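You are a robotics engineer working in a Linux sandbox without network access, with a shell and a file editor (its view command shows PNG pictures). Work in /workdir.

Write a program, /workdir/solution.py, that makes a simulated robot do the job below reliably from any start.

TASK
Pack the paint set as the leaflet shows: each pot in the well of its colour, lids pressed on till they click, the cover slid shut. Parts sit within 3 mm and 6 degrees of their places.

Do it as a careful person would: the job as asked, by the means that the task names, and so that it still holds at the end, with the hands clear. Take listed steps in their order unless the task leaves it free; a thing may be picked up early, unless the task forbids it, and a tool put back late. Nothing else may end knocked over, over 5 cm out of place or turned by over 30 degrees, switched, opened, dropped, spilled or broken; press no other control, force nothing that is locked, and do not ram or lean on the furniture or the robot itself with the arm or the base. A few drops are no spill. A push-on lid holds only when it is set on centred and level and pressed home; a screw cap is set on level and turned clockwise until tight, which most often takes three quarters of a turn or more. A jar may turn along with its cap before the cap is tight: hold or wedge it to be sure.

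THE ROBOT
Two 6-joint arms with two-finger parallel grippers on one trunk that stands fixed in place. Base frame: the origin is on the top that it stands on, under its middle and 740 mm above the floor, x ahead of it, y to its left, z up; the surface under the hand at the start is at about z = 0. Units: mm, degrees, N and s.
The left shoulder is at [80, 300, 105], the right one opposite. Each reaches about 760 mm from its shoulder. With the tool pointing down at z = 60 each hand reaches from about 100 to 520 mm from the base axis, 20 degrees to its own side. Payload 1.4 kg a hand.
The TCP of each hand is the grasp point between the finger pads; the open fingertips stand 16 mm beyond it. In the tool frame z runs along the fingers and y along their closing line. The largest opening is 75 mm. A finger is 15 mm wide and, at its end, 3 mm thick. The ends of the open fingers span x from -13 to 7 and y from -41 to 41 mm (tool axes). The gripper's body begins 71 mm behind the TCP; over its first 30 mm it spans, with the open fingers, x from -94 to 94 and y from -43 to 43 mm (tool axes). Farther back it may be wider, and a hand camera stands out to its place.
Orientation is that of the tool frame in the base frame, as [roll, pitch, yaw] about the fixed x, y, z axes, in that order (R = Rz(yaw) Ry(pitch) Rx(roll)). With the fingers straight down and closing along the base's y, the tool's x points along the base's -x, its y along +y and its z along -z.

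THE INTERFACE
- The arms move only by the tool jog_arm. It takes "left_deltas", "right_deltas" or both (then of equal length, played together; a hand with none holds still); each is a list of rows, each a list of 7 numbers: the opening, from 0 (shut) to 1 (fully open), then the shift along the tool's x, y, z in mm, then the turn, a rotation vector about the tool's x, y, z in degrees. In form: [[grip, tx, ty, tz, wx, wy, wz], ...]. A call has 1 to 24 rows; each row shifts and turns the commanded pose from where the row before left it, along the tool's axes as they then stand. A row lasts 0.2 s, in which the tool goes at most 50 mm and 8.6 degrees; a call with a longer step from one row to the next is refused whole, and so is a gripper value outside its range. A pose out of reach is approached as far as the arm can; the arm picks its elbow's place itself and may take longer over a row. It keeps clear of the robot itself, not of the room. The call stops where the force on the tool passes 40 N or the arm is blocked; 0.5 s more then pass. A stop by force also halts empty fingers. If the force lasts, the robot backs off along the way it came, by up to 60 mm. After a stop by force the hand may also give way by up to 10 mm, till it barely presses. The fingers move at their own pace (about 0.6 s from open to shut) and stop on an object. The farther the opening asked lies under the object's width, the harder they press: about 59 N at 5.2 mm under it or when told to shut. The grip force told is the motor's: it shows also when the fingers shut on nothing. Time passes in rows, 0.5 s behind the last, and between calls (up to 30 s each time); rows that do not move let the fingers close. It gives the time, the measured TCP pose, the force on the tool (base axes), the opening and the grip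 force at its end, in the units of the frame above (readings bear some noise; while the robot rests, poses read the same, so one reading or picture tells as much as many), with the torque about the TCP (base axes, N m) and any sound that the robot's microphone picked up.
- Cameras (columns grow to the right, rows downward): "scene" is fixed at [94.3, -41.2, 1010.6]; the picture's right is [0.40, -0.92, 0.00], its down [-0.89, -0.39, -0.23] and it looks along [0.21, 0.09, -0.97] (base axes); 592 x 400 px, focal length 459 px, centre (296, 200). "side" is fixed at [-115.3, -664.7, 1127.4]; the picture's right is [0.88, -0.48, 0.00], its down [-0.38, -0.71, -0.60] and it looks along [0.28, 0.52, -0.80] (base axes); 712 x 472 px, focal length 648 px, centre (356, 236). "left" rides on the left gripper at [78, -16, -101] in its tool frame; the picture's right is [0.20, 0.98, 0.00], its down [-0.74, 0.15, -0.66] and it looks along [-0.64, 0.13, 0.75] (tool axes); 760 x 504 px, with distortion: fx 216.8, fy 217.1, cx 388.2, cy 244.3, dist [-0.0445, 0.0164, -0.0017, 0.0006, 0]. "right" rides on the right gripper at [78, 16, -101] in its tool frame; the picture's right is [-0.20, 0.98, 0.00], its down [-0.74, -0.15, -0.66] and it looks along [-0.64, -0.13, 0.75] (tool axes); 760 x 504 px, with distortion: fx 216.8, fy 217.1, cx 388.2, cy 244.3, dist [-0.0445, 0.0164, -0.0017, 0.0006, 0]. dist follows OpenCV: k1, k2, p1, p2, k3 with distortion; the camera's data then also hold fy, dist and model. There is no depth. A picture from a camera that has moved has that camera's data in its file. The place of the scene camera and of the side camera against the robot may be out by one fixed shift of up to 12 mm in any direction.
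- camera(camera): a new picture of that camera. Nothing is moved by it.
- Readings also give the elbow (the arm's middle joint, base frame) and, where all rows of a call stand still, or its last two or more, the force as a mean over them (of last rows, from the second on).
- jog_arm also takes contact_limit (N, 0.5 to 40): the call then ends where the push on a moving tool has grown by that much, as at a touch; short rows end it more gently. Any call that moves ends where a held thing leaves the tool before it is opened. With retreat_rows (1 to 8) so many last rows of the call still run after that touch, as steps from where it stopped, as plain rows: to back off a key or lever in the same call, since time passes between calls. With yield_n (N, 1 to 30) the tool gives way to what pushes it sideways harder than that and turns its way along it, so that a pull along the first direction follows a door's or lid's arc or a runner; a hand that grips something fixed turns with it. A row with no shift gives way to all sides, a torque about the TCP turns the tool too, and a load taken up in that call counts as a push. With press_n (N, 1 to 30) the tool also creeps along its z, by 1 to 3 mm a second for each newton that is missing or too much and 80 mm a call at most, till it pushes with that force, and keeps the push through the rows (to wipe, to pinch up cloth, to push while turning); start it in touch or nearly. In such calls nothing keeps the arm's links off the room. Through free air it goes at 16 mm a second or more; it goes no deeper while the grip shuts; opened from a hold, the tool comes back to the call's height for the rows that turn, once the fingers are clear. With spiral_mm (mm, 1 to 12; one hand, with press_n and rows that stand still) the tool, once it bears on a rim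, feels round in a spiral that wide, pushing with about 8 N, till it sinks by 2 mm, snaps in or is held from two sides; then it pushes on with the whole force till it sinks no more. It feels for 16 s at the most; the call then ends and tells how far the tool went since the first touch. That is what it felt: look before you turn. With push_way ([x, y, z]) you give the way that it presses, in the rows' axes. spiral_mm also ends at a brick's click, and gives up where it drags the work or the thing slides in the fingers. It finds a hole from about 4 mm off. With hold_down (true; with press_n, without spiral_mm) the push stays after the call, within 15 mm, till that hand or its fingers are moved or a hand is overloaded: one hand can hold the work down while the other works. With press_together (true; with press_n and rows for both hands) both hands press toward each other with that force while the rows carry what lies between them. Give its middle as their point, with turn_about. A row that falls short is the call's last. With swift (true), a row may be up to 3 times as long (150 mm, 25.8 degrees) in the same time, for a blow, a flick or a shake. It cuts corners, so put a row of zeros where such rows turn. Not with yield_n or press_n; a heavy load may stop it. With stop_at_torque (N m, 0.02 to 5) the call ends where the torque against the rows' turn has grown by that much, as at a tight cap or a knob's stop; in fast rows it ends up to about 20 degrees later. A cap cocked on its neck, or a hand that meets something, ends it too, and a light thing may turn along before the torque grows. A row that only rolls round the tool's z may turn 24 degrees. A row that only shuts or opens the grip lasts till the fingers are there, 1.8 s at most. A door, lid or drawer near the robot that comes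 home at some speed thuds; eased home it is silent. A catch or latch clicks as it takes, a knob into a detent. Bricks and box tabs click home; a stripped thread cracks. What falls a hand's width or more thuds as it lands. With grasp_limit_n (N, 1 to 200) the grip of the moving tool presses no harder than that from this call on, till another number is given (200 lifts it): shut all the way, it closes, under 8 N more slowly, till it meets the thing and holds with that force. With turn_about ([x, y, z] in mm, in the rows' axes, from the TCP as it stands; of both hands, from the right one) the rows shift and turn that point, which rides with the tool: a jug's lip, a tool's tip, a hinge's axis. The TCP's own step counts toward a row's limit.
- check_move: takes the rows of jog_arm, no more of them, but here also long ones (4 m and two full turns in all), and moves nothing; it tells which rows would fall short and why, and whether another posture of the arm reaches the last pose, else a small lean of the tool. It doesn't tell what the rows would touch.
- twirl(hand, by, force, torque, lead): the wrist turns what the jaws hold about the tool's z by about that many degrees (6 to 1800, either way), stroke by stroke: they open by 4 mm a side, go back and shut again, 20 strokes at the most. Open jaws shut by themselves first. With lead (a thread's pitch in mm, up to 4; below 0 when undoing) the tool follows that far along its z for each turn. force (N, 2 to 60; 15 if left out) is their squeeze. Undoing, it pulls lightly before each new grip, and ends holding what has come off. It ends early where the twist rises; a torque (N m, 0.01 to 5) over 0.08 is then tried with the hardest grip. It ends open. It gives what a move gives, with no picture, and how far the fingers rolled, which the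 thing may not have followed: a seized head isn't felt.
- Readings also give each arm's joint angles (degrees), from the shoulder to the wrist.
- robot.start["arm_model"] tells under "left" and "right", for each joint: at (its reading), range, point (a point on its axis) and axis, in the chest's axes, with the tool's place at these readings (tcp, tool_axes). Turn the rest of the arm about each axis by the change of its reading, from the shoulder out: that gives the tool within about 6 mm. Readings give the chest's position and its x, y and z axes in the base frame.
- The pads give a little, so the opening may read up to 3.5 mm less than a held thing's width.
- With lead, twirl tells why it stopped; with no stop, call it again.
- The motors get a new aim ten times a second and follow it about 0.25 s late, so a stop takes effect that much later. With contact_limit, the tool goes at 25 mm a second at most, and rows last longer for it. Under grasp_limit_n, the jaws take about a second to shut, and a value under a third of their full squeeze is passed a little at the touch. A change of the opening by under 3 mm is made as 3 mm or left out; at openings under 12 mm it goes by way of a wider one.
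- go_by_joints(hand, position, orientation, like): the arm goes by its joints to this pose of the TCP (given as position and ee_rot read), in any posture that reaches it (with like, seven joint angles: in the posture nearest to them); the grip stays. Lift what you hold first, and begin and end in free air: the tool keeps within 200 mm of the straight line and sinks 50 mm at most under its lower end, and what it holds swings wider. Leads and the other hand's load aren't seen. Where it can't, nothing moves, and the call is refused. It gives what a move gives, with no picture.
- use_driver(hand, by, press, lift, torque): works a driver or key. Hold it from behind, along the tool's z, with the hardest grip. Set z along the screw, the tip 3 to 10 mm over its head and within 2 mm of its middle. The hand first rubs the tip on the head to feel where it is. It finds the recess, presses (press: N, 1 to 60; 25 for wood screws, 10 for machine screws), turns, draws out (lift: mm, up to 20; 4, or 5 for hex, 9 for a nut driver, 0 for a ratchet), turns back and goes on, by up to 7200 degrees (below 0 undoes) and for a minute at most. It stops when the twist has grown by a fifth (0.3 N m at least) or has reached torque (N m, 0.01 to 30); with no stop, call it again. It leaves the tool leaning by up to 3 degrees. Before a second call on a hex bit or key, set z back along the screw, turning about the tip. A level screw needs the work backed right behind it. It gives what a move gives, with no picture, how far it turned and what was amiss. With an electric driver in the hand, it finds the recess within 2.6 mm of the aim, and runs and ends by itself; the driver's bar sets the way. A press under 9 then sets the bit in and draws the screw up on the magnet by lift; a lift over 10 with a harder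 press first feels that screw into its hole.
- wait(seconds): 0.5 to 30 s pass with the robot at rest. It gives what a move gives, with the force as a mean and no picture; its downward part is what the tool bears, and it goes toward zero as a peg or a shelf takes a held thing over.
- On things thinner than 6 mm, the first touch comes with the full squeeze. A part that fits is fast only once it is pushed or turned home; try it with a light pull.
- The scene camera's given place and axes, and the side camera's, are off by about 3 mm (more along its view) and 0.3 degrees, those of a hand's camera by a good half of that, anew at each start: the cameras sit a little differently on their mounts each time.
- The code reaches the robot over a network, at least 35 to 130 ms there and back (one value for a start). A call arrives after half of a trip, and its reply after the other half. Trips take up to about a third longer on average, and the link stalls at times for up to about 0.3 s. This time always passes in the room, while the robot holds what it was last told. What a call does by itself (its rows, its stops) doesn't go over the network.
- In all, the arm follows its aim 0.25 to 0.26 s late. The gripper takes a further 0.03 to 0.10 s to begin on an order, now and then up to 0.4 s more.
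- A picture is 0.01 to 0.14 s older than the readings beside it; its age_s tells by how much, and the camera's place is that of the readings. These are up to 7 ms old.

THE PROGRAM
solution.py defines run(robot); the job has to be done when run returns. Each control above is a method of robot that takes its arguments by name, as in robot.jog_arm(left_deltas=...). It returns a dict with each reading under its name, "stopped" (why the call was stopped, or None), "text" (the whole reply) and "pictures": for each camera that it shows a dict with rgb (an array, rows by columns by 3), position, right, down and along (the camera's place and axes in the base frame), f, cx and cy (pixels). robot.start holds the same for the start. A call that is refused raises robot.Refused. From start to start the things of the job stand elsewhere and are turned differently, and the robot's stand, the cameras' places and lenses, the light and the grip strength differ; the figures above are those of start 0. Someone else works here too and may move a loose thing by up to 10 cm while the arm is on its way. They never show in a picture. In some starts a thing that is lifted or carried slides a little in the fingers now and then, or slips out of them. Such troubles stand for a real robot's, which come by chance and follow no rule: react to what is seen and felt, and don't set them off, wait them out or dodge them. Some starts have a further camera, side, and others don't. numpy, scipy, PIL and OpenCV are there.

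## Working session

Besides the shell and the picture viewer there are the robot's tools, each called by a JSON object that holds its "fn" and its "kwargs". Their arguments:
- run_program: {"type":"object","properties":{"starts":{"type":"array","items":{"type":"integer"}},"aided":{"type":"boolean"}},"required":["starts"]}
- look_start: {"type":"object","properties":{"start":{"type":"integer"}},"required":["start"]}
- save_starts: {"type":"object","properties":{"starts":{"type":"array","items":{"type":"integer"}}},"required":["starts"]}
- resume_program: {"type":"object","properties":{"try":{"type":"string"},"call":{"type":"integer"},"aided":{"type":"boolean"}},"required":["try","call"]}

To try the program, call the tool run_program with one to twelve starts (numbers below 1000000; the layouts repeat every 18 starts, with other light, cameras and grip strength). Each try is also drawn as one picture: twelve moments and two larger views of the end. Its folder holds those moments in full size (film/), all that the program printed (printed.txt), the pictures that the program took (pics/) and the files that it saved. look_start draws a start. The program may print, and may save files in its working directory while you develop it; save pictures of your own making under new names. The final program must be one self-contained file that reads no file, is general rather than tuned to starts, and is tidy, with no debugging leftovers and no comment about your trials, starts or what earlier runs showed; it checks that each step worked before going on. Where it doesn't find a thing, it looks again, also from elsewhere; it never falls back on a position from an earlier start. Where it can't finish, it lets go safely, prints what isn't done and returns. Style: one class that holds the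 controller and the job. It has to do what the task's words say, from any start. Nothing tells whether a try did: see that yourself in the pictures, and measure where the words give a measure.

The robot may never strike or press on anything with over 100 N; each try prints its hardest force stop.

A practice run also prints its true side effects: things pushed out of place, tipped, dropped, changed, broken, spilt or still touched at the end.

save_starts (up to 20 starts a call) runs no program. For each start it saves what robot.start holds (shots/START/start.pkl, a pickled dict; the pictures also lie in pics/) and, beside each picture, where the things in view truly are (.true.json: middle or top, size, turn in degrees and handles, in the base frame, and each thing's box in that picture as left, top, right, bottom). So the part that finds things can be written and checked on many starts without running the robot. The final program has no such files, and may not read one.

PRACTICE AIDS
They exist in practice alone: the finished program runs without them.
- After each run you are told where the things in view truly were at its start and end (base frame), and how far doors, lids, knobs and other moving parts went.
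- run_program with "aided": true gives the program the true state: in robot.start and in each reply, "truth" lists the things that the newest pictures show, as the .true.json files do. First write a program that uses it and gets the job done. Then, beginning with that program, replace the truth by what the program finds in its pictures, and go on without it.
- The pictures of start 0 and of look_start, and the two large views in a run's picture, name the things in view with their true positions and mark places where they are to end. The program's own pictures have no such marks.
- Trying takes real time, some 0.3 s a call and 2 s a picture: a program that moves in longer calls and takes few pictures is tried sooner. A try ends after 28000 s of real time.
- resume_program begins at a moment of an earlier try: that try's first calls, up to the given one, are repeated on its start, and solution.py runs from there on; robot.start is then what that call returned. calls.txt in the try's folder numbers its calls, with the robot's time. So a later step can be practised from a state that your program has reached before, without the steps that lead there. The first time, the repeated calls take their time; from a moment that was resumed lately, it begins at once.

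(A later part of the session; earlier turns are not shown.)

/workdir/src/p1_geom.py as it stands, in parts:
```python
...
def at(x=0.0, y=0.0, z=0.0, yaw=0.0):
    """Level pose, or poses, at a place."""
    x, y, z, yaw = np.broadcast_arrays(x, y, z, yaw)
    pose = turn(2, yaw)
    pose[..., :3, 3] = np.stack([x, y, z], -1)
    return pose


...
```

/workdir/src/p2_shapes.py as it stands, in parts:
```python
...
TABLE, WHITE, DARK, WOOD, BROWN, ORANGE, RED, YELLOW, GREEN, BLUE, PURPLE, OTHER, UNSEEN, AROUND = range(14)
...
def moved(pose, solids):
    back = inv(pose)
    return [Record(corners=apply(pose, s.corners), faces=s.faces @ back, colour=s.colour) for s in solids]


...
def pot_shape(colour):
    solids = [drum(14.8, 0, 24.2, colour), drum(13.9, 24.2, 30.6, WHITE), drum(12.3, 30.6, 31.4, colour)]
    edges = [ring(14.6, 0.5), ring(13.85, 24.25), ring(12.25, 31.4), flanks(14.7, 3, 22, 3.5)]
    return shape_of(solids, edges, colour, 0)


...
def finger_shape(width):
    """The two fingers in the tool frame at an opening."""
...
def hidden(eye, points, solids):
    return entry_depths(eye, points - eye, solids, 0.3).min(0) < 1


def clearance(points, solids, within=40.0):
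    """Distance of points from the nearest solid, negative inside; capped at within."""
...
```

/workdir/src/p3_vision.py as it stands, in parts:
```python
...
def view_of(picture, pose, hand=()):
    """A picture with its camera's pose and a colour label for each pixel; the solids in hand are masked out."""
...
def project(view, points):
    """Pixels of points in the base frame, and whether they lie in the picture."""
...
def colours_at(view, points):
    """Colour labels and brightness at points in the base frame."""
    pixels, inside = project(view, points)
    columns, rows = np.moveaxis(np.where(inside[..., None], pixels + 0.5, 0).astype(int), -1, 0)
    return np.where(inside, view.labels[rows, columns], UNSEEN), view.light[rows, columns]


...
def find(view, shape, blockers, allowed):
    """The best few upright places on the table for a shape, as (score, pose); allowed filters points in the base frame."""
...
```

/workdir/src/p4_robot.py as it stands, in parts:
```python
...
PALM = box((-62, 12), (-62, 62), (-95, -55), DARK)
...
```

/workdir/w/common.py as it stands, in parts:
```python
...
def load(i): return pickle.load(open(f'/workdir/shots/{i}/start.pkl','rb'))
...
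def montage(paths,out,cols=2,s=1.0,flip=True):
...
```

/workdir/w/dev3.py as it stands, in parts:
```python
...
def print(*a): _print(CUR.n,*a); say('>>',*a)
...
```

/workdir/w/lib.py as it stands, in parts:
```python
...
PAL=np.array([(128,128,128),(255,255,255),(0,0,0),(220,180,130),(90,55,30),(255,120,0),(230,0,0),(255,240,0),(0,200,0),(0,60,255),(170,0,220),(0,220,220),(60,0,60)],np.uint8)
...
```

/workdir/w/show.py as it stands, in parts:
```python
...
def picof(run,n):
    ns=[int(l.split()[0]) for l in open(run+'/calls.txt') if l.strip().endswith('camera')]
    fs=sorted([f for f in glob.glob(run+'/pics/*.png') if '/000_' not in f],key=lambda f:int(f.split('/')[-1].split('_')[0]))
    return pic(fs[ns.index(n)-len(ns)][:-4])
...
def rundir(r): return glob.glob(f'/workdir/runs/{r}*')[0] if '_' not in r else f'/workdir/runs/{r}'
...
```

```bash
cd /workdir; cat src/p3_vision.py; cat w/show.py; cat w/dv1.py
```

```text
# ---------------------------------------------------------------- pictures

def camera_pose(picture):
    pose = at(*picture["position"])
    pose[:3, :3] = Rotation.from_matrix(np.column_stack([picture[k] for k in ("right", "down", "along")])).as_matrix()
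    return pose


def view_of(picture, pose, hand=()):
    """A picture with its camera's pose and a colour label for each pixel; the solids in hand are masked out."""
    rgb = np.asarray(picture["rgb"], np.float32)
    shift = 0.0 if "dist" in picture else -0.5
    view = Record(pose=pose, eye=pose[:3, 3], rgb=cv2.GaussianBlur(rgb, (0, 0), 0.7), size=np.array(rgb.shape[1::-1]),
                  focal=np.array([picture["f"], picture.get("fy", picture["f"])]),
                  centre=np.array([picture["cx"], picture["cy"]]) + shift,
                  dist=np.array(picture.get("dist", np.zeros(5)), float))
    mask = np.zeros(rgb.shape[:2], np.uint8)
    for body in hand:
        cv2.fillConvexPoly(mask, cv2.convexHull(project(view, body.corners)[0].round().astype(np.int32)), 1)
    labels, view.light = colour_labels(view)
    view.labels = np.where(cv2.dilate(mask, np.ones((5, 5))), UNSEEN, labels).astype(np.uint8)
    return view


def project(view, points):
    """Pixels of points in the base frame, and whether they lie in the picture."""
    local = (points - view.eye) @ view.pose[:3, :3]
    depth = np.maximum(local[..., 2], 1.0)
    x, y = np.clip(local[..., 0] / depth, -3, 3), np.clip(local[..., 1] / depth, -3, 3)
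    k1, k2, p1, p2, k3 = view.dist
    r2 = x * x + y * y
    gain = 1 + r2 * (k1 + r2 * (k2 + r2 * k3))
    bent = x * gain + 2 * p1 * x * y + p2 * (r2 + 2 * x * x), y * gain + 2 * p2 * x * y + p1 * (r2 + 2 * y * y)
    pixels = np.stack(bent, -1) * view.focal + view.centre
    return pixels, (local[..., 2] > 10) & (r2 < 4.5) & ((pixels > 2) & (pixels < view.size - 3)).all(-1)


def colours_at(view, points):
    """Colour labels and brightness at points in the base frame."""
    pixels, inside = project(view, points)
    columns, rows = np.moveaxis(np.where(inside[..., None], pixels + 0.5, 0).astype(int), -1, 0)
    return np.where(inside, view.labels[rows, columns], UNSEEN), view.light[rows, columns]


def colour_labels(view):
    """Colour classes and brightness after a white balance on the grey table; white counts as table here."""
    pixels, inside = project(view, grid(range(0, 480, 6), range(-600, 500, 6), [0]))
    samples = view.rgb[pixels[inside, 1].astype(int), pixels[inside, 0].astype(int)]
    samples = samples[(np.ptp(samples, axis=1) < 0.2 * samples.max(1)) & (samples.max(1) > 70)]
    grey = np.median(samples, 0) if len(samples) > 30 else np.full(3, 135.0)
    hue, sat, value = cv2.split(cv2.cvtColor(view.rgb / grey.astype(np.float32), cv2.COLOR_RGB2HSV))
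    neutral = (sat < 0.2) | (sat * value < 0.07)
    rules = [(neutral & (value > 0.42), TABLE), (neutral, DARK),
             ((hue < 11) | (hue > 335), RED), ((hue < 26.5) & (sat > 0.52), ORANGE),
             ((hue < 26.5) & (value < 0.75), BROWN), ((hue < 39) | ((hue < 65) & (sat < 0.4)), WOOD),
             (hue < 65, YELLOW), (hue < 150, GREEN), (hue < 195, OTHER), (hue < 245, BLUE), (hue < 310, PURPLE)]
    return np.select(*zip(*rules), OTHER), value


def swatches(shape, eye):
    """What colours a shape shows to an eye in its own frame: points, labels, and a table that scores what is seen."""
    random = np.random.default_rng(0)
    aims = [random.uniform(shape.low - (7, 7, 0), shape.high + (7, 7, 0), (260, 3))]
    aims += [random.dirichlet(np.full(len(s.corners), 0.3), 14) @ s.corners
             for s in shape.solids if s.colour != shape.colour]
    aims += [random.uniform(shape.low, shape.high, (40, 3)) * keep + bound * (1 - keep) + out * (1 - keep)
             for keep in 1 - np.eye(3)[:2] for bound, out in ((shape.low, -4), (shape.high, 4))]
    rays = np.vstack(aims) - eye
    depths = entry_depths(eye, rays, shape.solids)
    hit = np.isfinite(depths.min(0))
    colours = np.array([s.colour for s in shape.solids] + [AROUND])
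    labels = np.where(hit, colours[depths.argmin(0)], AROUND)
    points = eye + rays * np.where(hit, depths.min(0), 1.0)[:, None]
    scores = np.eye(AROUND + 1)
    scores[AROUND] = 0.6
    scores[AROUND, [TABLE, shape.colour]] = 1.0, 0.0
    scores[:, [DARK, UNSEEN]] = 0.45
    return points[labels != OTHER], labels[labels != OTHER], scores


def colour_match(view, poses, points, labels, scores):
    """How well poses agree with the picture's colours, from 0 to 1; white is what outshines the table around."""
    seen, light = colours_at(view, apply(poses, points))
    ground = (seen == TABLE) & (labels == AROUND)
    level = ((light * ground).sum(-1, keepdims=True) + 1) / (ground.sum(-1, keepdims=True) + 1)
    seen = np.where((seen == TABLE) & (light > 1.17 * level), WHITE, seen)
    weights = np.bincount(labels)[labels] ** -0.6
    return scores[labels, seen] @ weights / weights.sum()


def best_offset(score, spread, rounds, count):
    """Cross-entropy search for the offset with the highest score, starting from a normal spread about zero."""
    random, mean, cov = np.random.default_rng(0), np.zeros(len(spread)), spread
    for _ in range(rounds):
        trials = random.multivariate_normal(mean, cov, count, method="eigh")
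        elite = trials[np.argsort(score(trials))[-count // 10:]]
        mean, cov = elite.mean(0), 0.8 * np.cov(elite.T) + 0.2 * cov
    return mean


def fit_colours(view, shape, pose, spread, blockers=()):
    """The pose near a given one that best matches the picture's colours, and its score."""
    for scale in (1.0, 0.15):
        points, labels, scores = swatches(shape, apply(inv(pose), [view.eye])[0])
        free = ~hidden(view.eye, apply(pose, points), blockers)
        if free.sum() < 20:
            return pose, 0.0
        match = lambda poses: colour_match(view, poses, points[free], labels[free], scores)
        pose = pose @ motion(best_offset(lambda six: match(pose @ motion(six)), spread * scale, 6, 160))
    return pose, np.interp(free[labels != AROUND].mean(), (0, 0.95), (0.45, match(pose)))


def slip_along(view, shape, pose, blockers):
    """How far a rod lies along its x from a pose, going by where its colour begins and ends on its middle line."""
    eye = apply(inv(pose), [view.eye])[0]
    rays = grid(np.arange(shape.low[0] - 24, shape.high[0], 0.25), [0], [shape.high[2] / 2]) - eye
    depths = entry_depths(eye, rays, shape.solids)
    expected = np.isfinite(depths[0]) & (depths.argmin(0) == 0)
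    points = apply(pose, eye + rays * np.minimum(depths.min(0), 1)[:, None])
    seen = colours_at(view, points)[0]
    known = (seen != UNSEEN) & ~hidden(view.eye, points, blockers)
    weights = known * np.where(seen == DARK, 0.3, 1) / np.sum(rays ** 2, axis=1)
    steps = np.arange(-48, 49)
    wrong = [weights @ (np.roll(expected, step) != (seen == shape.colour)) for step in steps]
    return 0.25 * steps[np.argmin(wrong + np.abs(steps) / 6e4)]


def find(view, shape, blockers, allowed):
    """The best few upright places on the table for a shape, as (score, pose); allowed filters points in the base frame."""
    size = shape.high - shape.low
    cell = np.clip(size[:2].mean() / 8, 5, 18)
    xs, ys = np.arange(-60, 640, cell), np.arange(-900, 620, cell)
    seeds = grid(xs, ys, [size[2] * 0.8])
    seen, light = colours_at(view, seeds)
    if shape.colour == WHITE:
        level = median_filter(light.reshape(len(xs), len(ys)), 11).ravel()
        seen = np.where((seen == TABLE) & (light > 1.15 * level), WHITE, seen)
    free = lambda points: allowed(points) & (clearance(points, blockers) > 1) & ~hidden(view.eye, points, blockers)
    seeds = seeds[seen == shape.colour]
    seeds = seeds[free(seeds)]
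    if not len(seeds):
        return []
    seeds = seeds[::len(seeds) // 1200 + 1]
    poses = at(seeds[:, :1], seeds[:, 1:2], 0, np.arange(0, shape.period or 1, 12)).reshape(-1, 4, 4)
    points, labels, scores = swatches(shape, np.array([0, 0, 3000.0]))
    score = np.concatenate([colour_match(view, part, points[::2], labels[::2], scores)
                            for part in np.array_split(poses, len(poses) // 1500 + 1)])
    found = []
    while len(found) < 4 and score.max() > 0.4:
        best = poses[score.argmax()]
        pose, value = fit_colours(view, shape, best, spread_of(cell, cell, 0, 0, 0, 7 * bool(shape.period)), blockers)
        found += [(value, pose)] * bool(free(raised(pose, size[2] * 0.8)[None, :3, 3])[0])
        score[(gap(poses, best) < 0.7 * size[:2].max()) & (np.abs(wrap(yaw_of(poses) - yaw_of(best))) < 40)] = 0
    return sorted(found, key=lambda entry: -entry[0])


def visible_edges(view, shape, pose, blockers):
    """Edge samples that the camera can see: points and stretches in the shape's frame."""
    eye = apply(inv(pose), [view.eye])[0]
    points, stretch, radius = shape.edges[:, :3], shape.edges[:, 3:6], shape.edges[:, 6:]
    along = stretch / np.linalg.norm(stretch, axis=1, keepdims=True)
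    across = np.cross(along, eye - points)
    distance = np.linalg.norm(across, axis=1, keepdims=True) + 1e-9
    across, share = across / distance, np.clip(radius / distance, -1, 1)
    points = points + radius * (across * np.sqrt(1 - share ** 2) + np.cross(across, along) * share)
    placed = apply(pose, points)
    seen = ~hidden(eye, points, shape.solids) & ~hidden(view.eye, placed, blockers) & (colours_at(view, placed)[0] != UNSEEN)
    seen &= distance[:, 0] > 0.25 * np.linalg.norm(eye - points, axis=1)
    return points[seen], stretch[seen]


def edge_profiles(view, pose, points, stretch, offsets):
    """For each edge sample: the colour contrast across it at pixel offsets, its rate with the pose, and its weight."""
    pixels = project(view, apply(pose, points))[0]
    tangent = (project(view, apply(pose, points + 0.1 * stretch))[0] - pixels) * 10
    length = np.linalg.norm(tangent, axis=1) + 1e-9
    tangent /= length[:, None]
    normal = tangent[:, ::-1] * (-1, 1)
    rates = ((project(view, apply(pose @ motion(np.eye(6) * 0.01), points))[0] - pixels) * normal).sum(-1).T / 0.01
    steps = np.concatenate([[offsets[0] - 0.5], offsets, [offsets[-1] + 0.5]])
    maps = [(pixels[:, None] + steps[:, None] * normal[:, None] + side * tangent[:, None]).astype(np.float32)
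            for side in (-1.2, 0, 1.2)]
    colour = np.mean([cv2.remap(view.rgb, m, None, cv2.INTER_CUBIC, borderMode=cv2.BORDER_REPLICATE) for m in maps], 0)
    weights = np.minimum(length / 2.5, 1)
    return np.linalg.norm(colour[:, 2:] - colour[:, :-2], axis=2), rates, weights * min(1, 80 / weights.sum())


def snap_to_edges(view, shape, pose, prior, trust, blockers):
    """Draws a pose onto the nearest edges in the picture, held back by the prior pose."""
    offsets = np.arange(-6, 7) / 2
    fit = Record(pose=prior, spread=inv(trust), count=0, share=0.0, score=-np.inf)
    for _ in range(3):
        points, stretch = visible_edges(view, shape, pose, blockers)
        if len(points) < 12:
            return fit
        contrast, rates, worth = edge_profiles(view, pose, points, stretch, offsets)
        left, middle, right = contrast[:, :-2], contrast[:, 1:-1], contrast[:, 2:]
        peaks = (middle >= left) & (middle > right) & (middle > 4)
        index = np.arange(len(points)), (peaks * np.minimum(middle, 25) * np.exp(-offsets[1:-1] ** 2 / 4)).argmax(1)
        a, b, c = left[index], middle[index], right[index]
        miss = offsets[1:-1][index[1]] + np.clip(0.25 * (a - c) / np.minimum(a - 2 * b + c, -1e-6), -0.5, 0.5)
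        six, away = np.zeros(6), six_of(inv(prior) @ pose)
        for _ in range(5):
            weights = worth * peaks[index] * b / (b + 6) / (0.3 ** 2 + 0.5 * (miss - rates @ six) ** 2)
            normal = trust + rates.T @ (weights[:, None] * rates)
            six = np.linalg.solve(normal, rates.T @ (weights * miss) - trust @ away)
        pose, miss = pose @ motion(six), miss - rates @ six
    score = 3 * worth @ (peaks[index] * b / (b + 12) * np.exp(-miss ** 2)) - 0.5 * (six + away) @ trust @ (six + away)
    share = np.average(peaks[index] & (np.abs(miss) < 0.8), weights=worth)
    return Record(pose=pose, spread=inv(normal), count=len(points), share=share, score=score)


def fit_edges(view, shape, prior, spread, blockers=(), start=None):
    """Pose of a shape from its edges, given a prior pose and its covariance in mm and degrees along the shape's axes.

    The result holds the pose, its covariance, the number of edge samples in sight and the share of them found.
    """
    trust = inv(spread + 1e-6 * np.eye(6))
    pose, roam = (prior, spread) if start is None else (start, inv(trust + np.diag([0.1, 0.1, 0.1, 0.3, 0.3, 0.3])))
    starts = [pose]
    points, stretch = visible_edges(view, shape, pose, blockers)
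    if len(points) >= 12:
        contrast, rates, worth = edge_profiles(view, pose, points, stretch, np.arange(-32, 33) / 2)
        strength = cv2.GaussianBlur(contrast / (contrast + 12), (0, 0), 1.0, sigmaY=0.01)
        rows, away = np.arange(len(points)), six_of(inv(prior) @ pose)

        def score(six):
            columns = np.clip(six @ rates.T * 2 + 32.5, 0, 64).astype(int)
            return 3 * strength[rows, columns] @ worth - 0.5 * ((six + away) @ trust * (six + away)).sum(1)

        starts += [pose @ motion(best_offset(score, roam * scale, 10, 600)) for scale in (1.0, 0.3)]
    return max((snap_to_edges(view, shape, pose, prior, trust, blockers) for pose in starts), key=lambda fit: fit.score)
from lib import *
# usage: show.py run n1,n2,.. [scale] [box]
def picof(run,n):
    ns=[int(l.split()[0]) for l in open(run+'/calls.txt') if l.strip().endswith('camera')]
    fs=sorted([f for f in glob.glob(run+'/pics/*.png') if '/000_' not in f],key=lambda f:int(f.split('/')[-1].split('_')[0]))
    return pic(fs[ns.index(n)-len(ns)][:-4])
def getview(run,e):
    p=picof(run,e['n'])
    hand=moved(e['tool'],finger_shape(e['w']).solids+[box((-62,12),(-62,62),(-95,-55))]) if e['tool'] is not None else ()
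    return view_of(p,e['pose'],hand),p
def rundir(r): return glob.glob(f'/workdir/runs/{r}*')[0] if '_' not in r else f'/workdir/runs/{r}'
if __name__=='__main__':
    run=rundir(sys.argv[1]); L=pickle.load(open(run+'/log.pkl','rb'))['log']; ims=[]
    s=float(sys.argv[3]) if len(sys.argv)>3 else 1.5; box_=eval(sys.argv[4]) if len(sys.argv)>4 else (170,0,590,340)
    for n in map(int,sys.argv[2].split(',')):
        es=[e for e in L if e['n']==n]
        if not es:
            p=picof(run,n); im=overlay(view_of(p,camera_pose(p)),[],s,box_,rgb=p['rgb'],gamma=.8)
        else:
            v,p=getview(run,es[0]); im=overlay(v,[(e['shape'],e['fit'].pose,e['blockers']) for e in es],s,box_,rgb=p['rgb'],gamma=.8)
        cv2.putText(im,str(n),(4,16),0,.6,(0,255,0),2); ims.append(im)
    montage(ims,'m.png',max(1,min(len(ims),int(1900/ims[0].shape[1]))),1,False)
import glob,re,sys,numpy as np
rows=[]
for f in sorted(sum([glob.glob(f'/workdir/runs/{a}*/dev.txt') for a in sys.argv[1:]],[])):
    kind=None; seq=[]
    for l in open(f):
        if ' == ' in l:
            name=l.split(' == ')[1]; kind='L' if name.startswith('long') else 'S' if name.startswith('short') else None; seq=[]; rows.append((f.split('/')[-2],kind,seq))
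        elif kind:
            m=re.search(r'(push|wiggle|watch)[^\[]*\[([^\]]*)\](?: F \[([^\]]*)\])?',l)
            if m: seq.append((m[1],[float(x) for x in m[2].split()],float(m[3].split(',')[2]) if m[3] else None,'(3, 3' in l))
for K in 'LS':
    dec=[]
    for run,kind,seq in rows:
        if kind!=K: continue
        for a,b,c,d in zip(seq,seq[1:],seq[2:],seq[3:]+[None]):
            if b[0]=='watch' and c[0]=='push' and b[1][2]<17.5 and a[0] in('push','wiggle') and not a[3] and b[1][2]>9 and c[1][2]<b[1][2]: dec.append((b[1][2],a[1][2],a[2],c[1][2],c[2],a[0][0],run,d and d[3] and d[1][2]))
    dec.sort(); print(K,len(dec)); A=np.array([d[:5] for d in dec])
    print(' z quantiles',np.percentile(A[:,0],[0,10,50,90,97,100]),' F',np.percentile(A[:,2],[0,10,50,90,97,100]))
    for d in dec:
        if d[0]>14.6 or d[3]>1: print('  ',d)
```

```bash
cd /workdir; head -60 runs/041_start137/dev.txt; ls runs/041_start137/pics | head -40; cat w/lib.py
```

```text
7   locate rack 1 0.8 [298 107   0   0]
7   locate case 1 0.7 [ 308 -135    0  -92]
7   locate cover 1 0.85 [ 149 -470    0  177]
7   locate red pot 1 0.72 [ 195 -349    0    0]
7   locate yellow pot 1 0.72 None
9   locate yellow pot 3 0.72 None
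12   locate yellow pot 4 0.72 None
14   locate yellow pot 6 0.72 None
17   locate yellow pot 7 0.72 None
19   locate yellow pot 9 0.72 None
24   locate yellow pot 10 0.72 None
26   locate yellow pot 12 0.72 None
31   locate yellow pot 13 0.72 None
33   locate yellow pot 15 0.72 None
38   locate yellow pot 16 0.72 None
40   locate yellow pot 18 0.72 None
43   locate yellow pot 19 0.72 None
45   locate yellow pot 21 0.72 None
50   locate yellow pot 22 0.72 None
52   locate yellow pot 24 0.72 None
57   locate yellow pot 25 0.72 None
59   locate yellow pot 27 0.72 None
64   locate yellow pot 28 0.72 None
66   locate yellow pot 30 0.72 None
66   locate yellow pot 30 0.62 None
66   locate green pot 30 0.62 [ 401 -226    0    0]
66   locate blue pot 30 0.62 [ 309 -471    0    0]
66   locate brush 30 0.62 [ 312 -291    0   29]
66   locate lid of the red pot 30 0.62 [ 438 -145    0    0]
66   locate lid of the yellow pot 30 0.62 [ 425 -447    0    0]
66   locate lid of the green pot 30 0.62 [ 125 -195    0    0]
66   locate lid of the blue pot 30 0.62 [119  -7   0   0]
78   spot case OK 548 0.86 [  5.4  -2.4 -12.1  -1.2  -1.7   0.7] z -12.1
80   spot case OK 501 0.94 [-3.3 -1.  -6.5 -1.1 -1.6  0.5] z -6.5
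84   spot case OK 522 0.97 [ 2.5 -1.1 -6.1 -1.3 -1.9 -0.7] z -6.1
88   spot case OK 552 0.93 [-0.2 -0.4 -6.  -1.4 -1.6  0.2] z -6.0
90 calibrated right [ 0.  -0.5  0.4 -2.3  0.5 -0.7] [-9.6 -2.1  2.6] [  78.3   17.4 -102.1] 7
94   locate case 1 0.7 [ 308 -135    0  -92]
94 shift [-3.2  4.9]
94 # mark long divider
94 == long divider left lean 18 hold 0 val 0.76 from [295 112   3   0] goal None case [ 304 -130    0  -92]
102   spot case OK 438 0.91 [ 13.2 -12.2  10.8  -2.2  -3.8   0.4] z 10.8
104   spot case OK 522 0.92 [-3.8  5.   1.8 -2.2 -3.5  1.4] z 1.8
106   spot case OK 499 0.97 [-1.6  3.2  4.6 -1.8 -3.5  0.6] z 4.6
108   spot case OK 550 0.97 [ 1.3 -7.2  2.9 -2.7 -3.5 -1.9] z 2.9
110   spot case OK 576 0.93 [-3.3  1.3  1.4 -2.7 -2.9  1.4] z 1.4
112   spot case OK 508 0.95 [ 1.3  1.6  3.1 -2.7 -3.1 -0.3] z 3.1
114   spot case OK 224 0.94 [-2.2  3.7  3.1 -1.9 -3.2  0.6] z 3.1
114 calibrated left [-0.  -0.9  0.4  1.9  3.5 -1.3] [  7.9 -11.3  -0.7] [  77.8  -15.4 -101. ] 7
114 == long divider left lean 18 hold 0 val 0.88 from [295 112   3   0] goal None case [ 315 -129    0  -91]
116   spot rack OK 582 0.98 [ 7.6  0.3  0.3  0.  -0.3  1.1] z 0.3
118   spot rack OK 526 0.97 [-1.1 -0.2 -0.5  0.1  0.1 -0.1] z -0.2
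122   load 65 0.98 [-1.   0.4  0.6  0.  -0.2 -0.1] k0 [0. 2. 2.] w 3.1
124   spot case OK 502 0.91 [ 2.7 -4.7 -2.2 -0.6  0.2 -0.3] z -2.2
124   watch [-2.3  4.5 59.4  0.8 -0.3 14.1] case 502 0.91 5.6 | load 65 0.92 [ 0.  -0.   0.2  0.  -0.2 -0.1] k0 [ 0. -1. -2.] w 3.1 trim [0.3 0.8 0.9]
126   watch [ 1.2  0.2 27.1  0.2  0.3 -0.1] case 508 0.96 2.4 | load 56 0.9 [-0.1 -0.1  0.3  0.  -0.1 -0.1] k0 [ 0. -0. -0.] w 3.1 trim [-0.4  0.9  1. ]
127   push [ 0.1 -0.6 18.8  0.2 -0.  -0.2] F [2.9, -5.2, 6.1]
128   watch [ 0.5 -0.4 17.8 -0.  -0.  -0.2] case 497 0.94 0.1 | load 41 0.94 [ 0.3 -0.  -0.4 -0.1 -0.1 -0.1] k0 [0. 5. 5.] w 3.1 trim [-0.4  0.9  1. ]
129   wiggle (0, 3, 0.8999999999999999) [-0.2  0.4 12.7  0.   0.   0.2] F [-0.7, 0.8, 0.5]
130   watch [ 0.6  0.5 12.3 -0.   0.   0. ] case 484 0.93 1.2 | load 39 0.97 [ 0.2 -0.  -0.3 -0.  -0.1 -0. ] k0 [0. 1. 1.] w 3.1 trim [-0.4  0.9  1. ]
000_left.json
000_left.png
000_right.json
000_right.png
000_scene.json
000_scene.png
000_side.json
000_side.png
009_scene.json
009_scene.png
010_left.json
010_left.png
011_right.json
011_right.png
015_scene.json
015_scene.png
016_left.json
016_left.png
017_right.json
017_right.png
021_scene.json
021_scene.png
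022_left.json
022_left.png
023_right.json
023_right.png
030_scene.json
030_scene.png
031_left.json
031_left.png
032_right.json
032_right.png
039_scene.json
039_scene.png
040_left.json
040_left.png
041_right.json
041_right.png
048_scene.json
048_scene.png
import glob
for _f in sorted(glob.glob('/workdir/src/p[0-3]*.py')): exec(compile(open(_f).read(),_f,'exec'))
from common import load,truth,save,pic,montage,crop,scatter,pickle
import time,sys
np.set_printoptions(suppress=True,linewidth=200,precision=2)
PAL=np.array([(128,128,128),(255,255,255),(0,0,0),(220,180,130),(90,55,30),(255,120,0),(230,0,0),(255,240,0),(0,200,0),(0,60,255),(170,0,220),(0,220,220),(60,0,60)],np.uint8)
def overlay(view,items,s=2,box=None,flip=True,rgb=None,gamma=1):
    im=np.clip(view.rgb if rgb is None else rgb,0,255); im=(255*(im/255.)**gamma).astype(np.uint8); P=[]
    for it in items:
        pts,_=visible_edges(view,it[0],it[1],it[2] if len(it)>2 else ()); P.append(project(view,apply(it[1],pts))[0])
    if box is None: box=(0,0,*view.size)
    elif np.isscalar(box):
        c=np.clip((np.vstack(P).min(0)+np.vstack(P).max(0))/2 if len(np.vstack(P)) else view.size/2,box/2,view.size-box/2).astype(int); box=(c[0]-box//2,c[1]-box//2,c[0]+box//2,c[1]+box//2)
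    im=cv2.resize(im[box[1]:box[3],box[0]:box[2]],None,fx=s,fy=s,interpolation=cv2.INTER_CUBIC)
    for u,col in zip(P,[(255,0,255),(0,255,255),(0,255,0),(255,0,0)]*9):
        for a in u-box[:2]: cv2.circle(im,tuple((((a+.5)*s-.5)*16).round().astype(int)),14,col,-1,cv2.LINE_AA,4)
    return np.ascontiguousarray(im[::-1,::-1]) if flip else im
def tpose(t): return at(t['centre'][0],t['centre'][1],t['foot_top_z'][0],t['yaw'])
import os
if os.path.exists('/workdir/w/m.png'): os.remove('/workdir/w/m.png')
def labels_at(v,p): return colours_at(v,p)[0]
```

```bash
cd /workdir; sed -n '/# mark long/,/# mark short divider 1/p' runs/041_start140/dev.txt | cut -c1-220 | head -60
```

```text
45 # mark long divider
45 == long divider right lean 12 hold 0 val 0.90 from [297  14   3   0] goal None case [ 295 -245    0  -89]
48   spot rack OK 498 0.98 [ 3.3  1.5  1.2  0.6  0.5 -0.3] z 1.2
50   spot rack OK 468 0.94 [ 0.7 -1.4 -0.4 -0.1  0.1 -0.2] z 0.8
54   load 64 0.9 [ 0.7 -0.5  1.1  0.1 -0.1  0. ] k0 [0. 2. 2.] w 3.1
56   watch [ -1.    0.5  58.6  -0.2  -0.1 -13.3] case 493 0.93 1.3 | load 64 0.98 [ 0.   0.1  0.2 -0.1 -0.1  0.1] k0 [ 0. -1. -1.] w 3.1 trim [-0.   1.1  0.4]
58   watch [ 0.4  0.4 25.8  0.4 -0.1 -0.5] case 498 0.94 1.7 | load 62 0.93 [-0.   0.1  0.3 -0.  -0.2  0.1] k0 [0. 1. 1.] w 3.1 trim [0.1 0.5 0.9]
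59   push [-0.5  0.1 17.9  0.1  0.1 -0.1] F [0.9, -0.6, 7.7]
60   watch [-0.4  0.4 18.3  0.3  0.1  0. ] case 477 0.93 0.6 | load 52 0.92 [-0.2  0.1  0.2  0.1 -0.2  0.1] k0 [0. 3. 3.] w 3.1 trim [0.1 0.5 0.9]
61   wiggle (0, 3, 0.8999999999999999) [ 0.2  0.9 17.4  0.2 -0.   0.3] F [4.0, -0.6, 3.5]
62   watch [-0.5  0.1 17.   0.2 -0.1  0.2] case 475 0.92 1.0 | load 50 0.95 [-0.4 -0.  -0.   0.1 -0.2 -0.1] k0 [0. 3. 3.] w 3.1 trim [0.1 0.5 0.9]
63   wiggle (0, 5, 1.5) [ 0.4  1.5 16.3  0.2 -0.1  0.4] F [2.8, -0.5, 2.5]
64   watch [-0.7  1.1 15.9  0.2 -0.2  0.7] case 476 0.94 1.0 | load 49 0.96 [-0.6  0.  -0.2  0.1 -0.2 -0.1] k0 [0. 2. 2.] w 3.1 trim [0.1 0.5 0.9]
65   push [-0.2  0.8 12.4 -0.   0.2  0.3] F [-0.7, -1.9, 18.6]
66   wiggle (3, 3, 0) [-0.4  0.6  7.  -0.5  0.1  0.3] F [1.5, 0.7, 9.0]
67   watch [ 3.4  0.5  7.9 -0.4 -7.1  0.8] case 448 0.94 0.5 | load 40 1.0 [ 3.4 -0.2  0.2  0.  -7.6  0.3] SLIDk2 [ 0. 22. 23.] w 3.1 trim [0.1 0.5 0.9]
68   push [ 2.6  3.9 25.4  0.8 -0.5  0.2] F [1.0, -1.0, -4.1]
69   spot case FAIL 480 0.45 [-3.   0.7  3.  -0.2  0.  -0.7] z 2.8
69   spot case FAIL 479 0.45 [-2.4 -0.8  2.8 -0.2  0.1 -1.3] z 2.8
69 >> long divider: the case is not where it was
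81   locate case 1 0.7 [ 363 -376    0 -164]
81   locate cover 1 0.85 [ 389 -612    0  103]
81   locate long divider 1 0.8 None
83   locate long divider 3 0.8 [ 318 -605    0  103]
83   locate red pot 3 0.72 [ 121 -525    0    0]
83   locate yellow pot 3 0.72 [ 426 -173    0    0]
83   locate green pot 3 0.72 None
86   locate green pot 4 0.72 [ 132 -400    0    0]
86   locate blue pot 4 0.72 [ 246 -391    0    0]
86   locate brush 4 0.86 [ 117 -124    0 -112]
86   locate lid of the red pot 4 0.89 [ 413 -265    0    0]
86   locate lid of the yellow pot 4 0.89 [ 133 -182    0    0]
86   locate lid of the green pot 4 0.89 None
88   locate lid of the green pot 6 0.89 None
91   locate lid of the green pot 7 0.89 None
93   locate lid of the green pot 9 0.89 [ 141 -303    0    0]
93   locate lid of the blue pot 9 0.89 None
98   locate lid of the blue pot 10 0.89 None
100   locate lid of the blue pot 12 0.89 None
105   locate lid of the blue pot 13 0.89 None
107   locate lid of the blue pot 15 0.89 None
112   locate lid of the blue pot 16 0.89 None
114   locate lid of the blue pot 18 0.89 None
118   locate lid of the blue pot 19 0.89 None
120   locate lid of the blue pot 21 0.89 None
127   locate lid of the blue pot 22 0.89 None
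129   locate lid of the blue pot 24 0.89 None
135   locate lid of the blue pot 25 0.89 None
137   locate lid of the blue pot 27 0.89 None
142   locate lid of the blue pot 28 0.89 None
144   locate lid of the blue pot 30 0.89 None
144   locate lid of the blue pot 30 0.62 [251  45   0   0]
148 == blue pot right lean 24 hold 0 val 0.74 from [ 246 -391    0    0] goal [ 235 -260    0  -15] case [ 363 -376    0 -164]
151   spot blue pot OK 85 0.94 [-1.3  1.6 -0.1 -1.   0.5  0. ] z -0.1
153   spot blue pot OK 84 0.91 [-1.2  0.9  1.2  0.6 -0.4 -0. ] z 1.1
157   load 65 0.96 [ 0.1 -0.2  0.5 -0.2 -0.1 -0. ] k0 [0. 1. 1.] w 28.6
163 == case right lean 12 hold 1 val 0.87 from [ 363 -376    0 -164] goal [ 310 -400    0 -150] case [ 363 -376    0 -164]
165   spot case OK 555 0.74 [ 4.5  0.5  8.   4.3 -0.5 -1.8] z 8.0
171   load 422 0.94 [-0.7  0.6  1.5  0.2 -0.   0.1] k0 [0. 3. 3.] w 7.0
177 == long divider right lean 12 hold 1 val 0.94 from [ 318 -605    0  103] goal None case [ 316 -406    0 -150]
```

View /workdir/runs/041_start137/pics/009_scene.png

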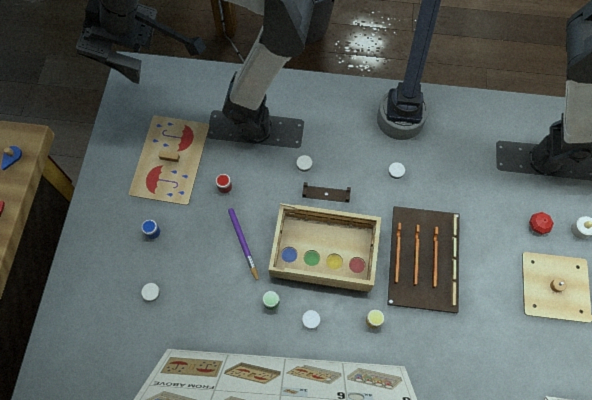

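```bash
cd /workdir/w; cat > y1.py <<'E'
from show import *
exec(open('/workdir/src/p4_robot.py').read())
run=rundir('041_start137'); D=pickle.load(open(run+'/log.pkl','rb'))
import zlib
print(D['states'].keys())
import __main__
st=pickle.loads(zlib.decompress(D['states'][94]))
for b in st['bench']: print(b.corners.min(0),b.corners.max(0))
shape=pot_shape(YELLOW); P=at(429,-27)
print('clear',[clearance(np.array([[429,-27,25.]]),[b])[0] for b in st['bench']])
ims=[]
for e in D['views'][:12]:
    p=picof(run,e['n']); 
    hand=moved(e['tool'],finger_shape(e['w']).solids+[PALM]) if e.get('tool') is not None else ()
    v=view_of(p,e['pose'],hand)
    px,ins=project(v,np.array([[429,-27,25.]])); 
    print(e['n'],px,ins,colours_at(v,np.array([[429,-27,25.],[429,-27,31.]])),hidden(v.eye,np.array([[429,-27,25.]]),e['hiding']),hidden(v.eye,np.array([[429,-27,25.]]),st['bench']),[(round(s,2),p_[:2,3]) for s,p_ in find(v,shape,e['hiding'],lambda q:np.ones(len(q),bool))])
    if ins[0]:
        c=px[0].astype(int); x0,y0=np.clip(c-25,0,v.size-50)
        a=np.asarray(p['rgb'])[y0:y0+50,x0:x0+50]; b=PAL[v.labels[y0:y0+50,x0:x0+50]]
        ims.append(cv2.resize(np.vstack([a,b]).astype(np.uint8),None,fx=5,fy=5,interpolation=cv2.INTER_NEAREST))
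montage(ims,'m.png',6,1,False)
E
python y1.py
```

```text
dict_keys([94, 135, 156, 177, 203, 221])
[ 171.2  -189.24    0.  ] [199.52 -91.15   4.  ]
[ 171.48 -189.24    0.  ] [ 199.52 -178.15   21.  ]
[ 171.2  -102.24    0.  ] [199.24 -91.15  21.  ]
[ -202.95 -1289.45     0.  ] [ 799.08 -658.21  150.  ]
[168.05 236.76   0.  ] [404.14 572.52  36.  ]
[166.63 561.75   0.  ] [ 403.08 1012.51  125.  ]
[482.85 210.78   0.  ] [627.22 635.24 264.  ]
[484.92 231.98   0.  ] [686.15 614.23 264.  ]
[ 492.83 -389.92    0.  ] [658.59  41.2  264.  ]
[ 495.98 -368.65    0.  ] [716.36  23.23 264.  ]
clear [np.float64(40.0), np.float64(40.0), np.float64(40.0), np.float64(40.0), np.float64(40.0), np.float64(40.0), np.float64(40.0), np.float64(40.0), np.float64(40.0), np.float64(40.0)]
7 [[377.39 319.14]] [ True] (array([3, 3], dtype=uint8), array([1.66, 1.66], dtype=float32)) [False] [False] [(np.float64(0.54), array([ 329.84, -114.43])), (np.float64(0.49), array([ 312.3 , -657.81])), (np.float64(0.48), array([ 372.28, -218.21])), (np.float64(0.46), array([384.5 , -64.18]))]
8 [[-3199.15 -3357.  ]] [False] (array([12, 12], dtype=uint8), array([0.85, 0.85], dtype=float32)) [False] [False] [(np.float64(0.38), array([257.14, 499.43]))]
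9 [[ 3984.91 -3361.69]] [False] (array([12, 12], dtype=uint8), array([0.23, 0.23], dtype=float32)) [False] [False] [(np.float64(0.3), array([ 225.66, -711.23]))]
12 [[377.39 319.14]] [ True] (array([3, 3], dtype=uint8), array([1.65, 1.65], dtype=float32)) [False] [False] [(np.float64(0.55), array([ 329.19, -115.58])), (np.float64(0.5), array([ 432.38, -646.27])), (np.float64(0.46), array([ 370.43, -220.54])), (np.float64(0.39), array([ 235.27, -661.58]))]
13 [[ 5.34 89.41]] [ True] (array([ 0, 12], dtype=uint8), array([0.8 , 0.37], dtype=float32)) [False] [False] [(np.float64(0.53), array([462.18, -46.44])), (np.float64(0.49), array([621.1 , 474.34])), (np.float64(0.38), array([580.97, 458.97])), (np.float64(0.37), array([557.57, 555.57]))]
14 [[689.36 103.88]] [ True] (array([0, 0], dtype=uint8), array([1.2 , 1.38], dtype=float32)) [False] [False] [(np.float64(0.68), array([399.9 , -38.23])), (np.float64(0.47), array([ 290.77, -137.12])), (np.float64(0.4), array([380.27, -65.16]))]
17 [[377.39 319.14]] [ True] (array([3, 3], dtype=uint8), array([1.66, 1.64], dtype=float32)) [False] [False] [(np.float64(0.54), array([ 329.13, -114.55])), (np.float64(0.54), array([198.96, 352.47])), (np.float64(0.47), array([ 428.13, -659.5 ])), (np.float64(0.47), array([ 517.92, -703.07]))]
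18 [[393.73 316.22]] [ True] (array([12, 12], dtype=uint8), array([0.88, 0.76], dtype=float32)) [False] [False] [(np.float64(0.54), array([592.72, 452.07])), (np.float64(0.52), array([508.85, 533.75])), (np.float64(0.46), array([239.14, 455.39])), (np.float64(0.45), array([572.43, 451.44]))]
19 [[373.64 302.8 ]] [ True] (array([12, 12], dtype=uint8), array([1.17, 1.17], dtype=float32)) [False] [False] [(np.float64(0.56), array([407.25, -53.12])), (np.float64(0.48), array([ 305.82, -150.2 ])), (np.float64(0.48), array([397.  , -60.77]))]
24 [[377.39 319.14]] [ True] (array([3, 3], dtype=uint8), array([1.64, 1.64], dtype=float32)) [False] [False] [(np.float64(0.57), array([201.55, 353.08])), (np.float64(0.54), array([ 329.34, -114.44])), (np.float64(0.47), array([ 372.49, -216.47])), (np.float64(0.46), array([ 381.79, -116.72]))]
25 [[ 3984.91 -3361.69]] [False] (array([12, 12], dtype=uint8), array([1.38, 1.38], dtype=float32)) [False] [False] [(np.float64(0.64), array([212.95, 357.24])), (np.float64(0.53), array([619.52, 496.36])), (np.float64(0.53), array([540.42, 579.15])), (np.float64(0.48), array([605.22, 489.48]))]
26 [[-1287.79 -2056.57]] [False] (array([12, 12], dtype=uint8), array([1.17, 1.17], dtype=float32)) [False] [False] []
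```

View /workdir/w/m.png

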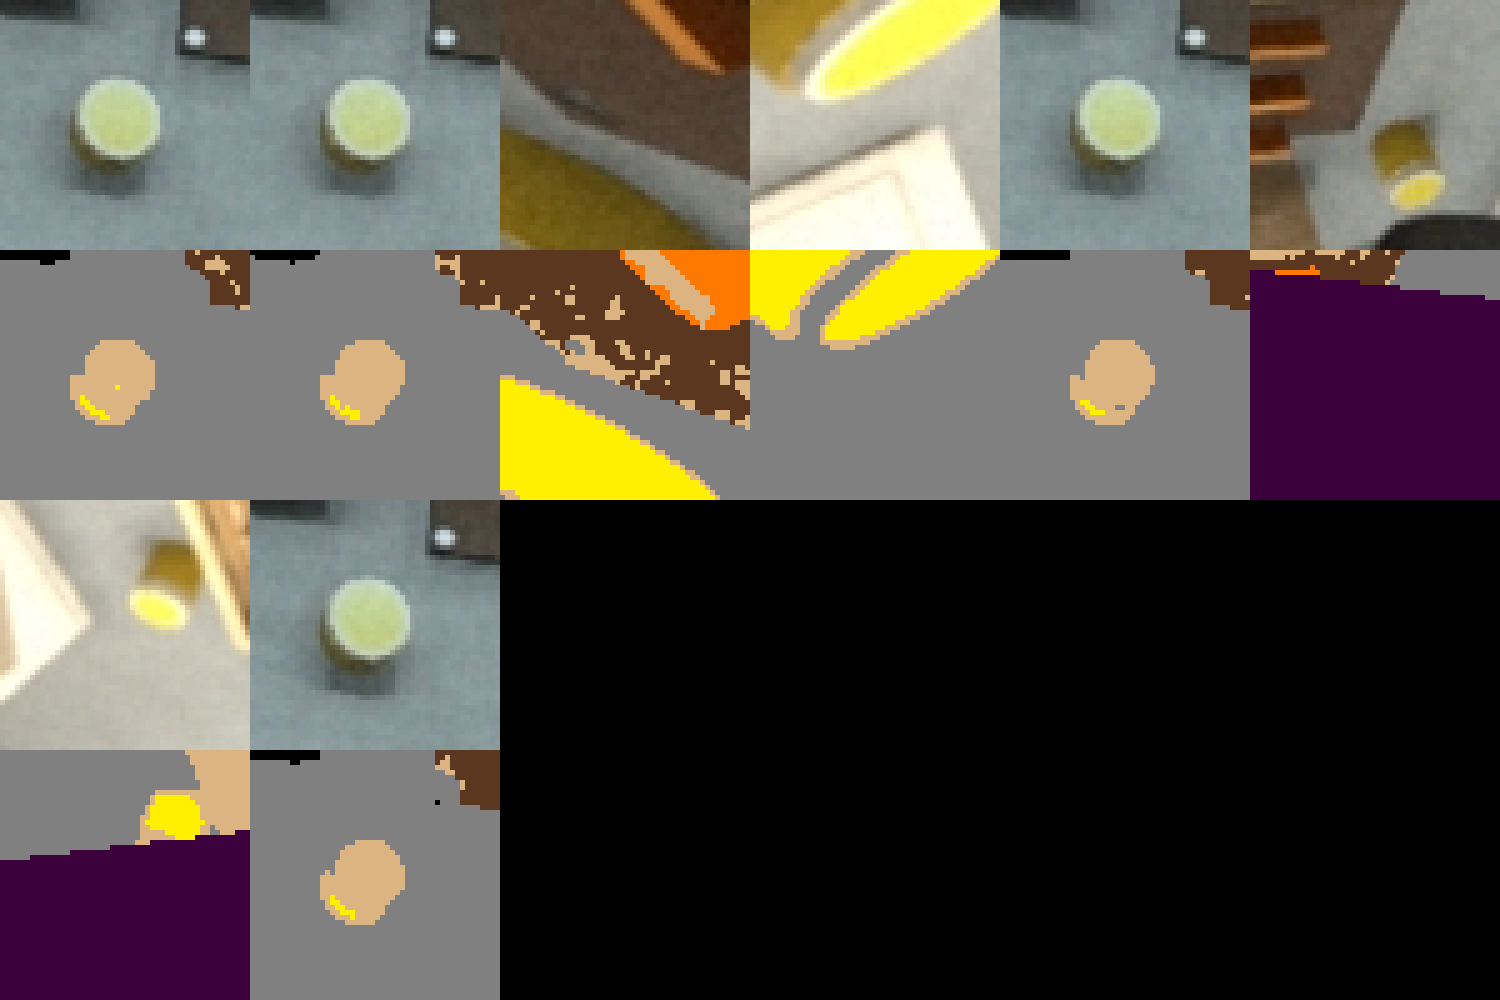

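```bash
cd /workdir/w; cat common.py; ls ../shots | tr '\n' ' '; ls *.py | tr '\n' ' '; python - <<'E'
from lib import *
import json
print(json.dumps(json.load(open(glob.glob('/workdir/shots/0/pics/*scene*.true.json')[0])))[:1500])
E
```

```text
import cv2, numpy as np, pickle, json, glob
def load(i): return pickle.load(open(f'/workdir/shots/{i}/start.pkl','rb'))
def truth(i):
    th={}
    for f in glob.glob(f'/workdir/shots/{i}/pics/*.true.json'):
        for t in json.load(open(f))['things']:
            th[(t['name'],tuple(t['centre']))]=t
    return list(th.values())
def proj(p,X):
    X=np.asarray(X,float); d=X-np.asarray(p['position'])
    x=d@np.asarray(p['right']); y=d@np.asarray(p['down']); z=d@np.asarray(p['along'])
    x=x/z;y=y/z
    if 'dist' in p:
        k1,k2,p1,p2,k3=p['dist']; r2=x*x+y*y; g=1+k1*r2+k2*r2*r2+k3*r2**3
        x,y=x*g+2*p1*x*y+p2*(r2+2*x*x), y*g+p1*(r2+2*y*y)+2*p2*x*y
    return np.stack([p['f']*x+p['cx'],p.get('fy',p['f'])*y+p['cy']],-1)
def planeview(p,O,U,V,w,h,s):
    u,v=np.meshgrid((np.arange(int(w*s))+.5)/s,(np.arange(int(h*s))+.5)/s)
    X=np.asarray(O,float)+u[...,None]*np.asarray(U,float)+v[...,None]*np.asarray(V,float)
    q=proj(p,X).astype(np.float32)
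    return cv2.remap(p['rgb'],q[...,0],q[...,1],cv2.INTER_CUBIC)
def save(n,rgb): cv2.imwrite(n,rgb[...,::-1])
def pic(path):
    p=json.load(open(path+'.json')); p['rgb']=cv2.imread(path+'.png')[...,::-1].copy()
    for k in('position','right','down','along'): p[k]=np.array(p[k],float)
    return p
def montage(paths,out,cols=2,s=1.0,flip=True):
    ims=[]
    for f in paths:
        a=cv2.imread(f) if isinstance(f,str) else f[...,::-1]
        if flip: a=a[::-1,::-1]
        a=cv2.resize(a,None,fx=s,fy=s,interpolation=cv2.INTER_CUBIC if s>=1 else cv2.INTER_AREA)
        if isinstance(f,str): cv2.putText(a,f.split('/')[-1][:-4],(4,16),0,.55,(255,0,255),2)
        ims.append(a)
    H=max(i.shape[0] for i in ims);W=max(i.shape[1] for i in ims)
    ims=[np.pad(i,((0,H-i.shape[0]),(0,W-i.shape[1]),(0,0))) for i in ims]
    while len(ims)%cols: ims.append(np.zeros_like(ims[0]))
    cv2.imwrite(out,np.vstack([np.hstack(ims[j:j+cols]) for j in range(0,len(ims),cols)]))
def crop(f,box,s,flip=True,gamma=1.0):
    a=cv2.imread(f) if isinstance(f,str) else f[...,::-1]
    if flip: a=a[::-1,::-1]
    x0,y0,x1,y1=box
    a=cv2.resize(a[y0:y1,x0:x1],None,fx=s,fy=s,interpolation=cv2.INTER_CUBIC)[...,::-1]
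    return (255*(a/255.)**gamma).astype(np.uint8)
def scatter(x,y,c,xr,yr,xs,ys,size=(480,400)):
    im=np.full((size[1],size[0],3),30,np.uint8)
    X=lambda v:(v-xr[0])/(xr[1]-xr[0])*size[0]; Y=lambda v:size[1]-(v-yr[0])/(yr[1]-yr[0])*size[1]
    for v in np.arange(np.ceil(xr[0]/xs)*xs,xr[1],xs): cv2.line(im,(int(X(v)),0),(int(X(v)),size[1]),(70,70,70)); cv2.putText(im,'%g'%round(v,3),(int(X(v)),size[1]-3),0,.35,(255,255,255))
    for v in np.arange(np.ceil(yr[0]/ys)*ys,yr[1],ys): cv2.line(im,(0,int(Y(v))),(size[0],int(Y(v))),(70,70,70)); cv2.putText(im,'%g'%round(v,3),(0,int(Y(v))),0,.35,(255,255,255))
    a=X(np.asarray(x)).astype(int);b=Y(np.asarray(y)).astype(int); ok=(a>=0)&(a<size[0]-1)&(b>=0)&(b<size[1]-1)
    c=np.broadcast_to(c,(len(a),3))
    for i in(0,1):
        for j in(0,1): im[b[ok]+i,a[ok]+j]=c[ok]
    return im
0 1 10 11 12 13 14 15 16 17 2 3 4 5 6 7 8 9 a5.py a6.py a7.py a8.py b1.py b2.py b3.py b4.py b5.py br1.py br10.py br11.py br12.py br2.py br3.py br4.py br5.py br6.py br7.py br8.py br9.py c1.py common.py cov.py dbg.py dbg2.py dev.py dev2.py dev3.py dry.py dry0.py dry1.py dry2.py dry3.py dry4.py dry5.py dv1.py e1.py e10.py e11.py e12.py e13.py e2.py e3.py e4.py e5.py e6.py e7.py e8.py e9.py ed.py exp10.py exp11.py exp12.py exp13.py exp14.py exp15.py exp16.py exp17.py exp18.py exp19.py exp2.py exp20.py exp3.py exp4.py exp5.py exp6.py exp7.py exp8.py exp9.py f1.py f10.py f2.py f3.py f4.py f5.py f6.py f7.py f8.py f9.py fit.py g1.py g2.py h1.py h2.py h3.py h4.py h5.py h6.py k1.py kin.py kp.py l1.py l2.py l3.py lay.py lf.py lib.py lidfit.py lidfit2.py lidzoom.py m1.py m2.py none.py ov.py p4_old.py p4_v6.py pf.py pf2.py q1.py s1.py show.py sm.py t1.py t2.py t3.py t4.py t5.py t6.py t7.py tab.py v1.py why.py x1.py x_lean.py y1.py z1.py z2.py z3.py {"time_s":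 0.0, "things": [{"name": "paint case", "centre": [318.0, 82.0, 26.0], "size": [190.0, 130.0, 53.0], "yaw": -85.0, "tilt": 0, "foot_top_z": [0.0, 53.0], "box": [233, 142, 336, 228]}, {"name": "long divider", "centre": [300.0, 312.0, 14.0], "size": [175.0, 4.0, 22.0], "yaw": 0.0, "tilt": 0, "foot_top_z": [3.0, 25.0], "box": [170, 120, 207, 191]}, {"name": "short divider", "centre": [300.0, 277.0, 14.0], "size": [115.0, 4.0, 22.0], "yaw": 0.0, "tilt": 0, "foot_top_z": [3.0, 25.0], "box": [190, 137, 215, 185]}, {"name": "short divider", "centre": [300.0, 242.0, 14.0], "size": [115.0, 4.0, 22.0], "yaw": 0.0, "tilt": 0, "foot_top_z": [3.0, 25.0], "box": [204, 143, 229, 191]}, {"name": "short divider", "centre": [300.0, 207.0, 14.0], "size": [115.0, 4.0, 22.0], "yaw": 0.0, "tilt": 0, "foot_top_z": [3.0, 25.0], "box": [219, 149, 243, 197]}, {"name": "paint pot", "centre": [446.0, -49.0, 16.0], "size": [30.0, 30.0, 32.0], "yaw": 110.0, "tilt": 0, "foot_top_z": [0.0, 32.0], "box": [354, 150, 368, 166]}, {"name": "paint pot", "centre": [462.0, 154.0, 16.0], "size": [30.0, 30.0, 32.0], "yaw": 57.0, "tilt": 0, "foot_top_z": [0.0, 32.0], "box": [275, 111, 288, 128]}, {"name": "paint pot", "centre": [353.0, -139.0, 16.0], "size": [30.0, 30.0, 32.0], "yaw": 165.0, "tilt": 0, "foot_top_z": [0.0, 32.0], "box": [376, 203, 392, 219]}, {"name": "paint pot", "centre": [113.0, 81.0, 16.0], "size": [30.0, 30.0, 32.0], "yaw": 134.0, "tilt": 0, "foot_top_z": [0.0, 32.0], "box": [240, 265, 2
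```

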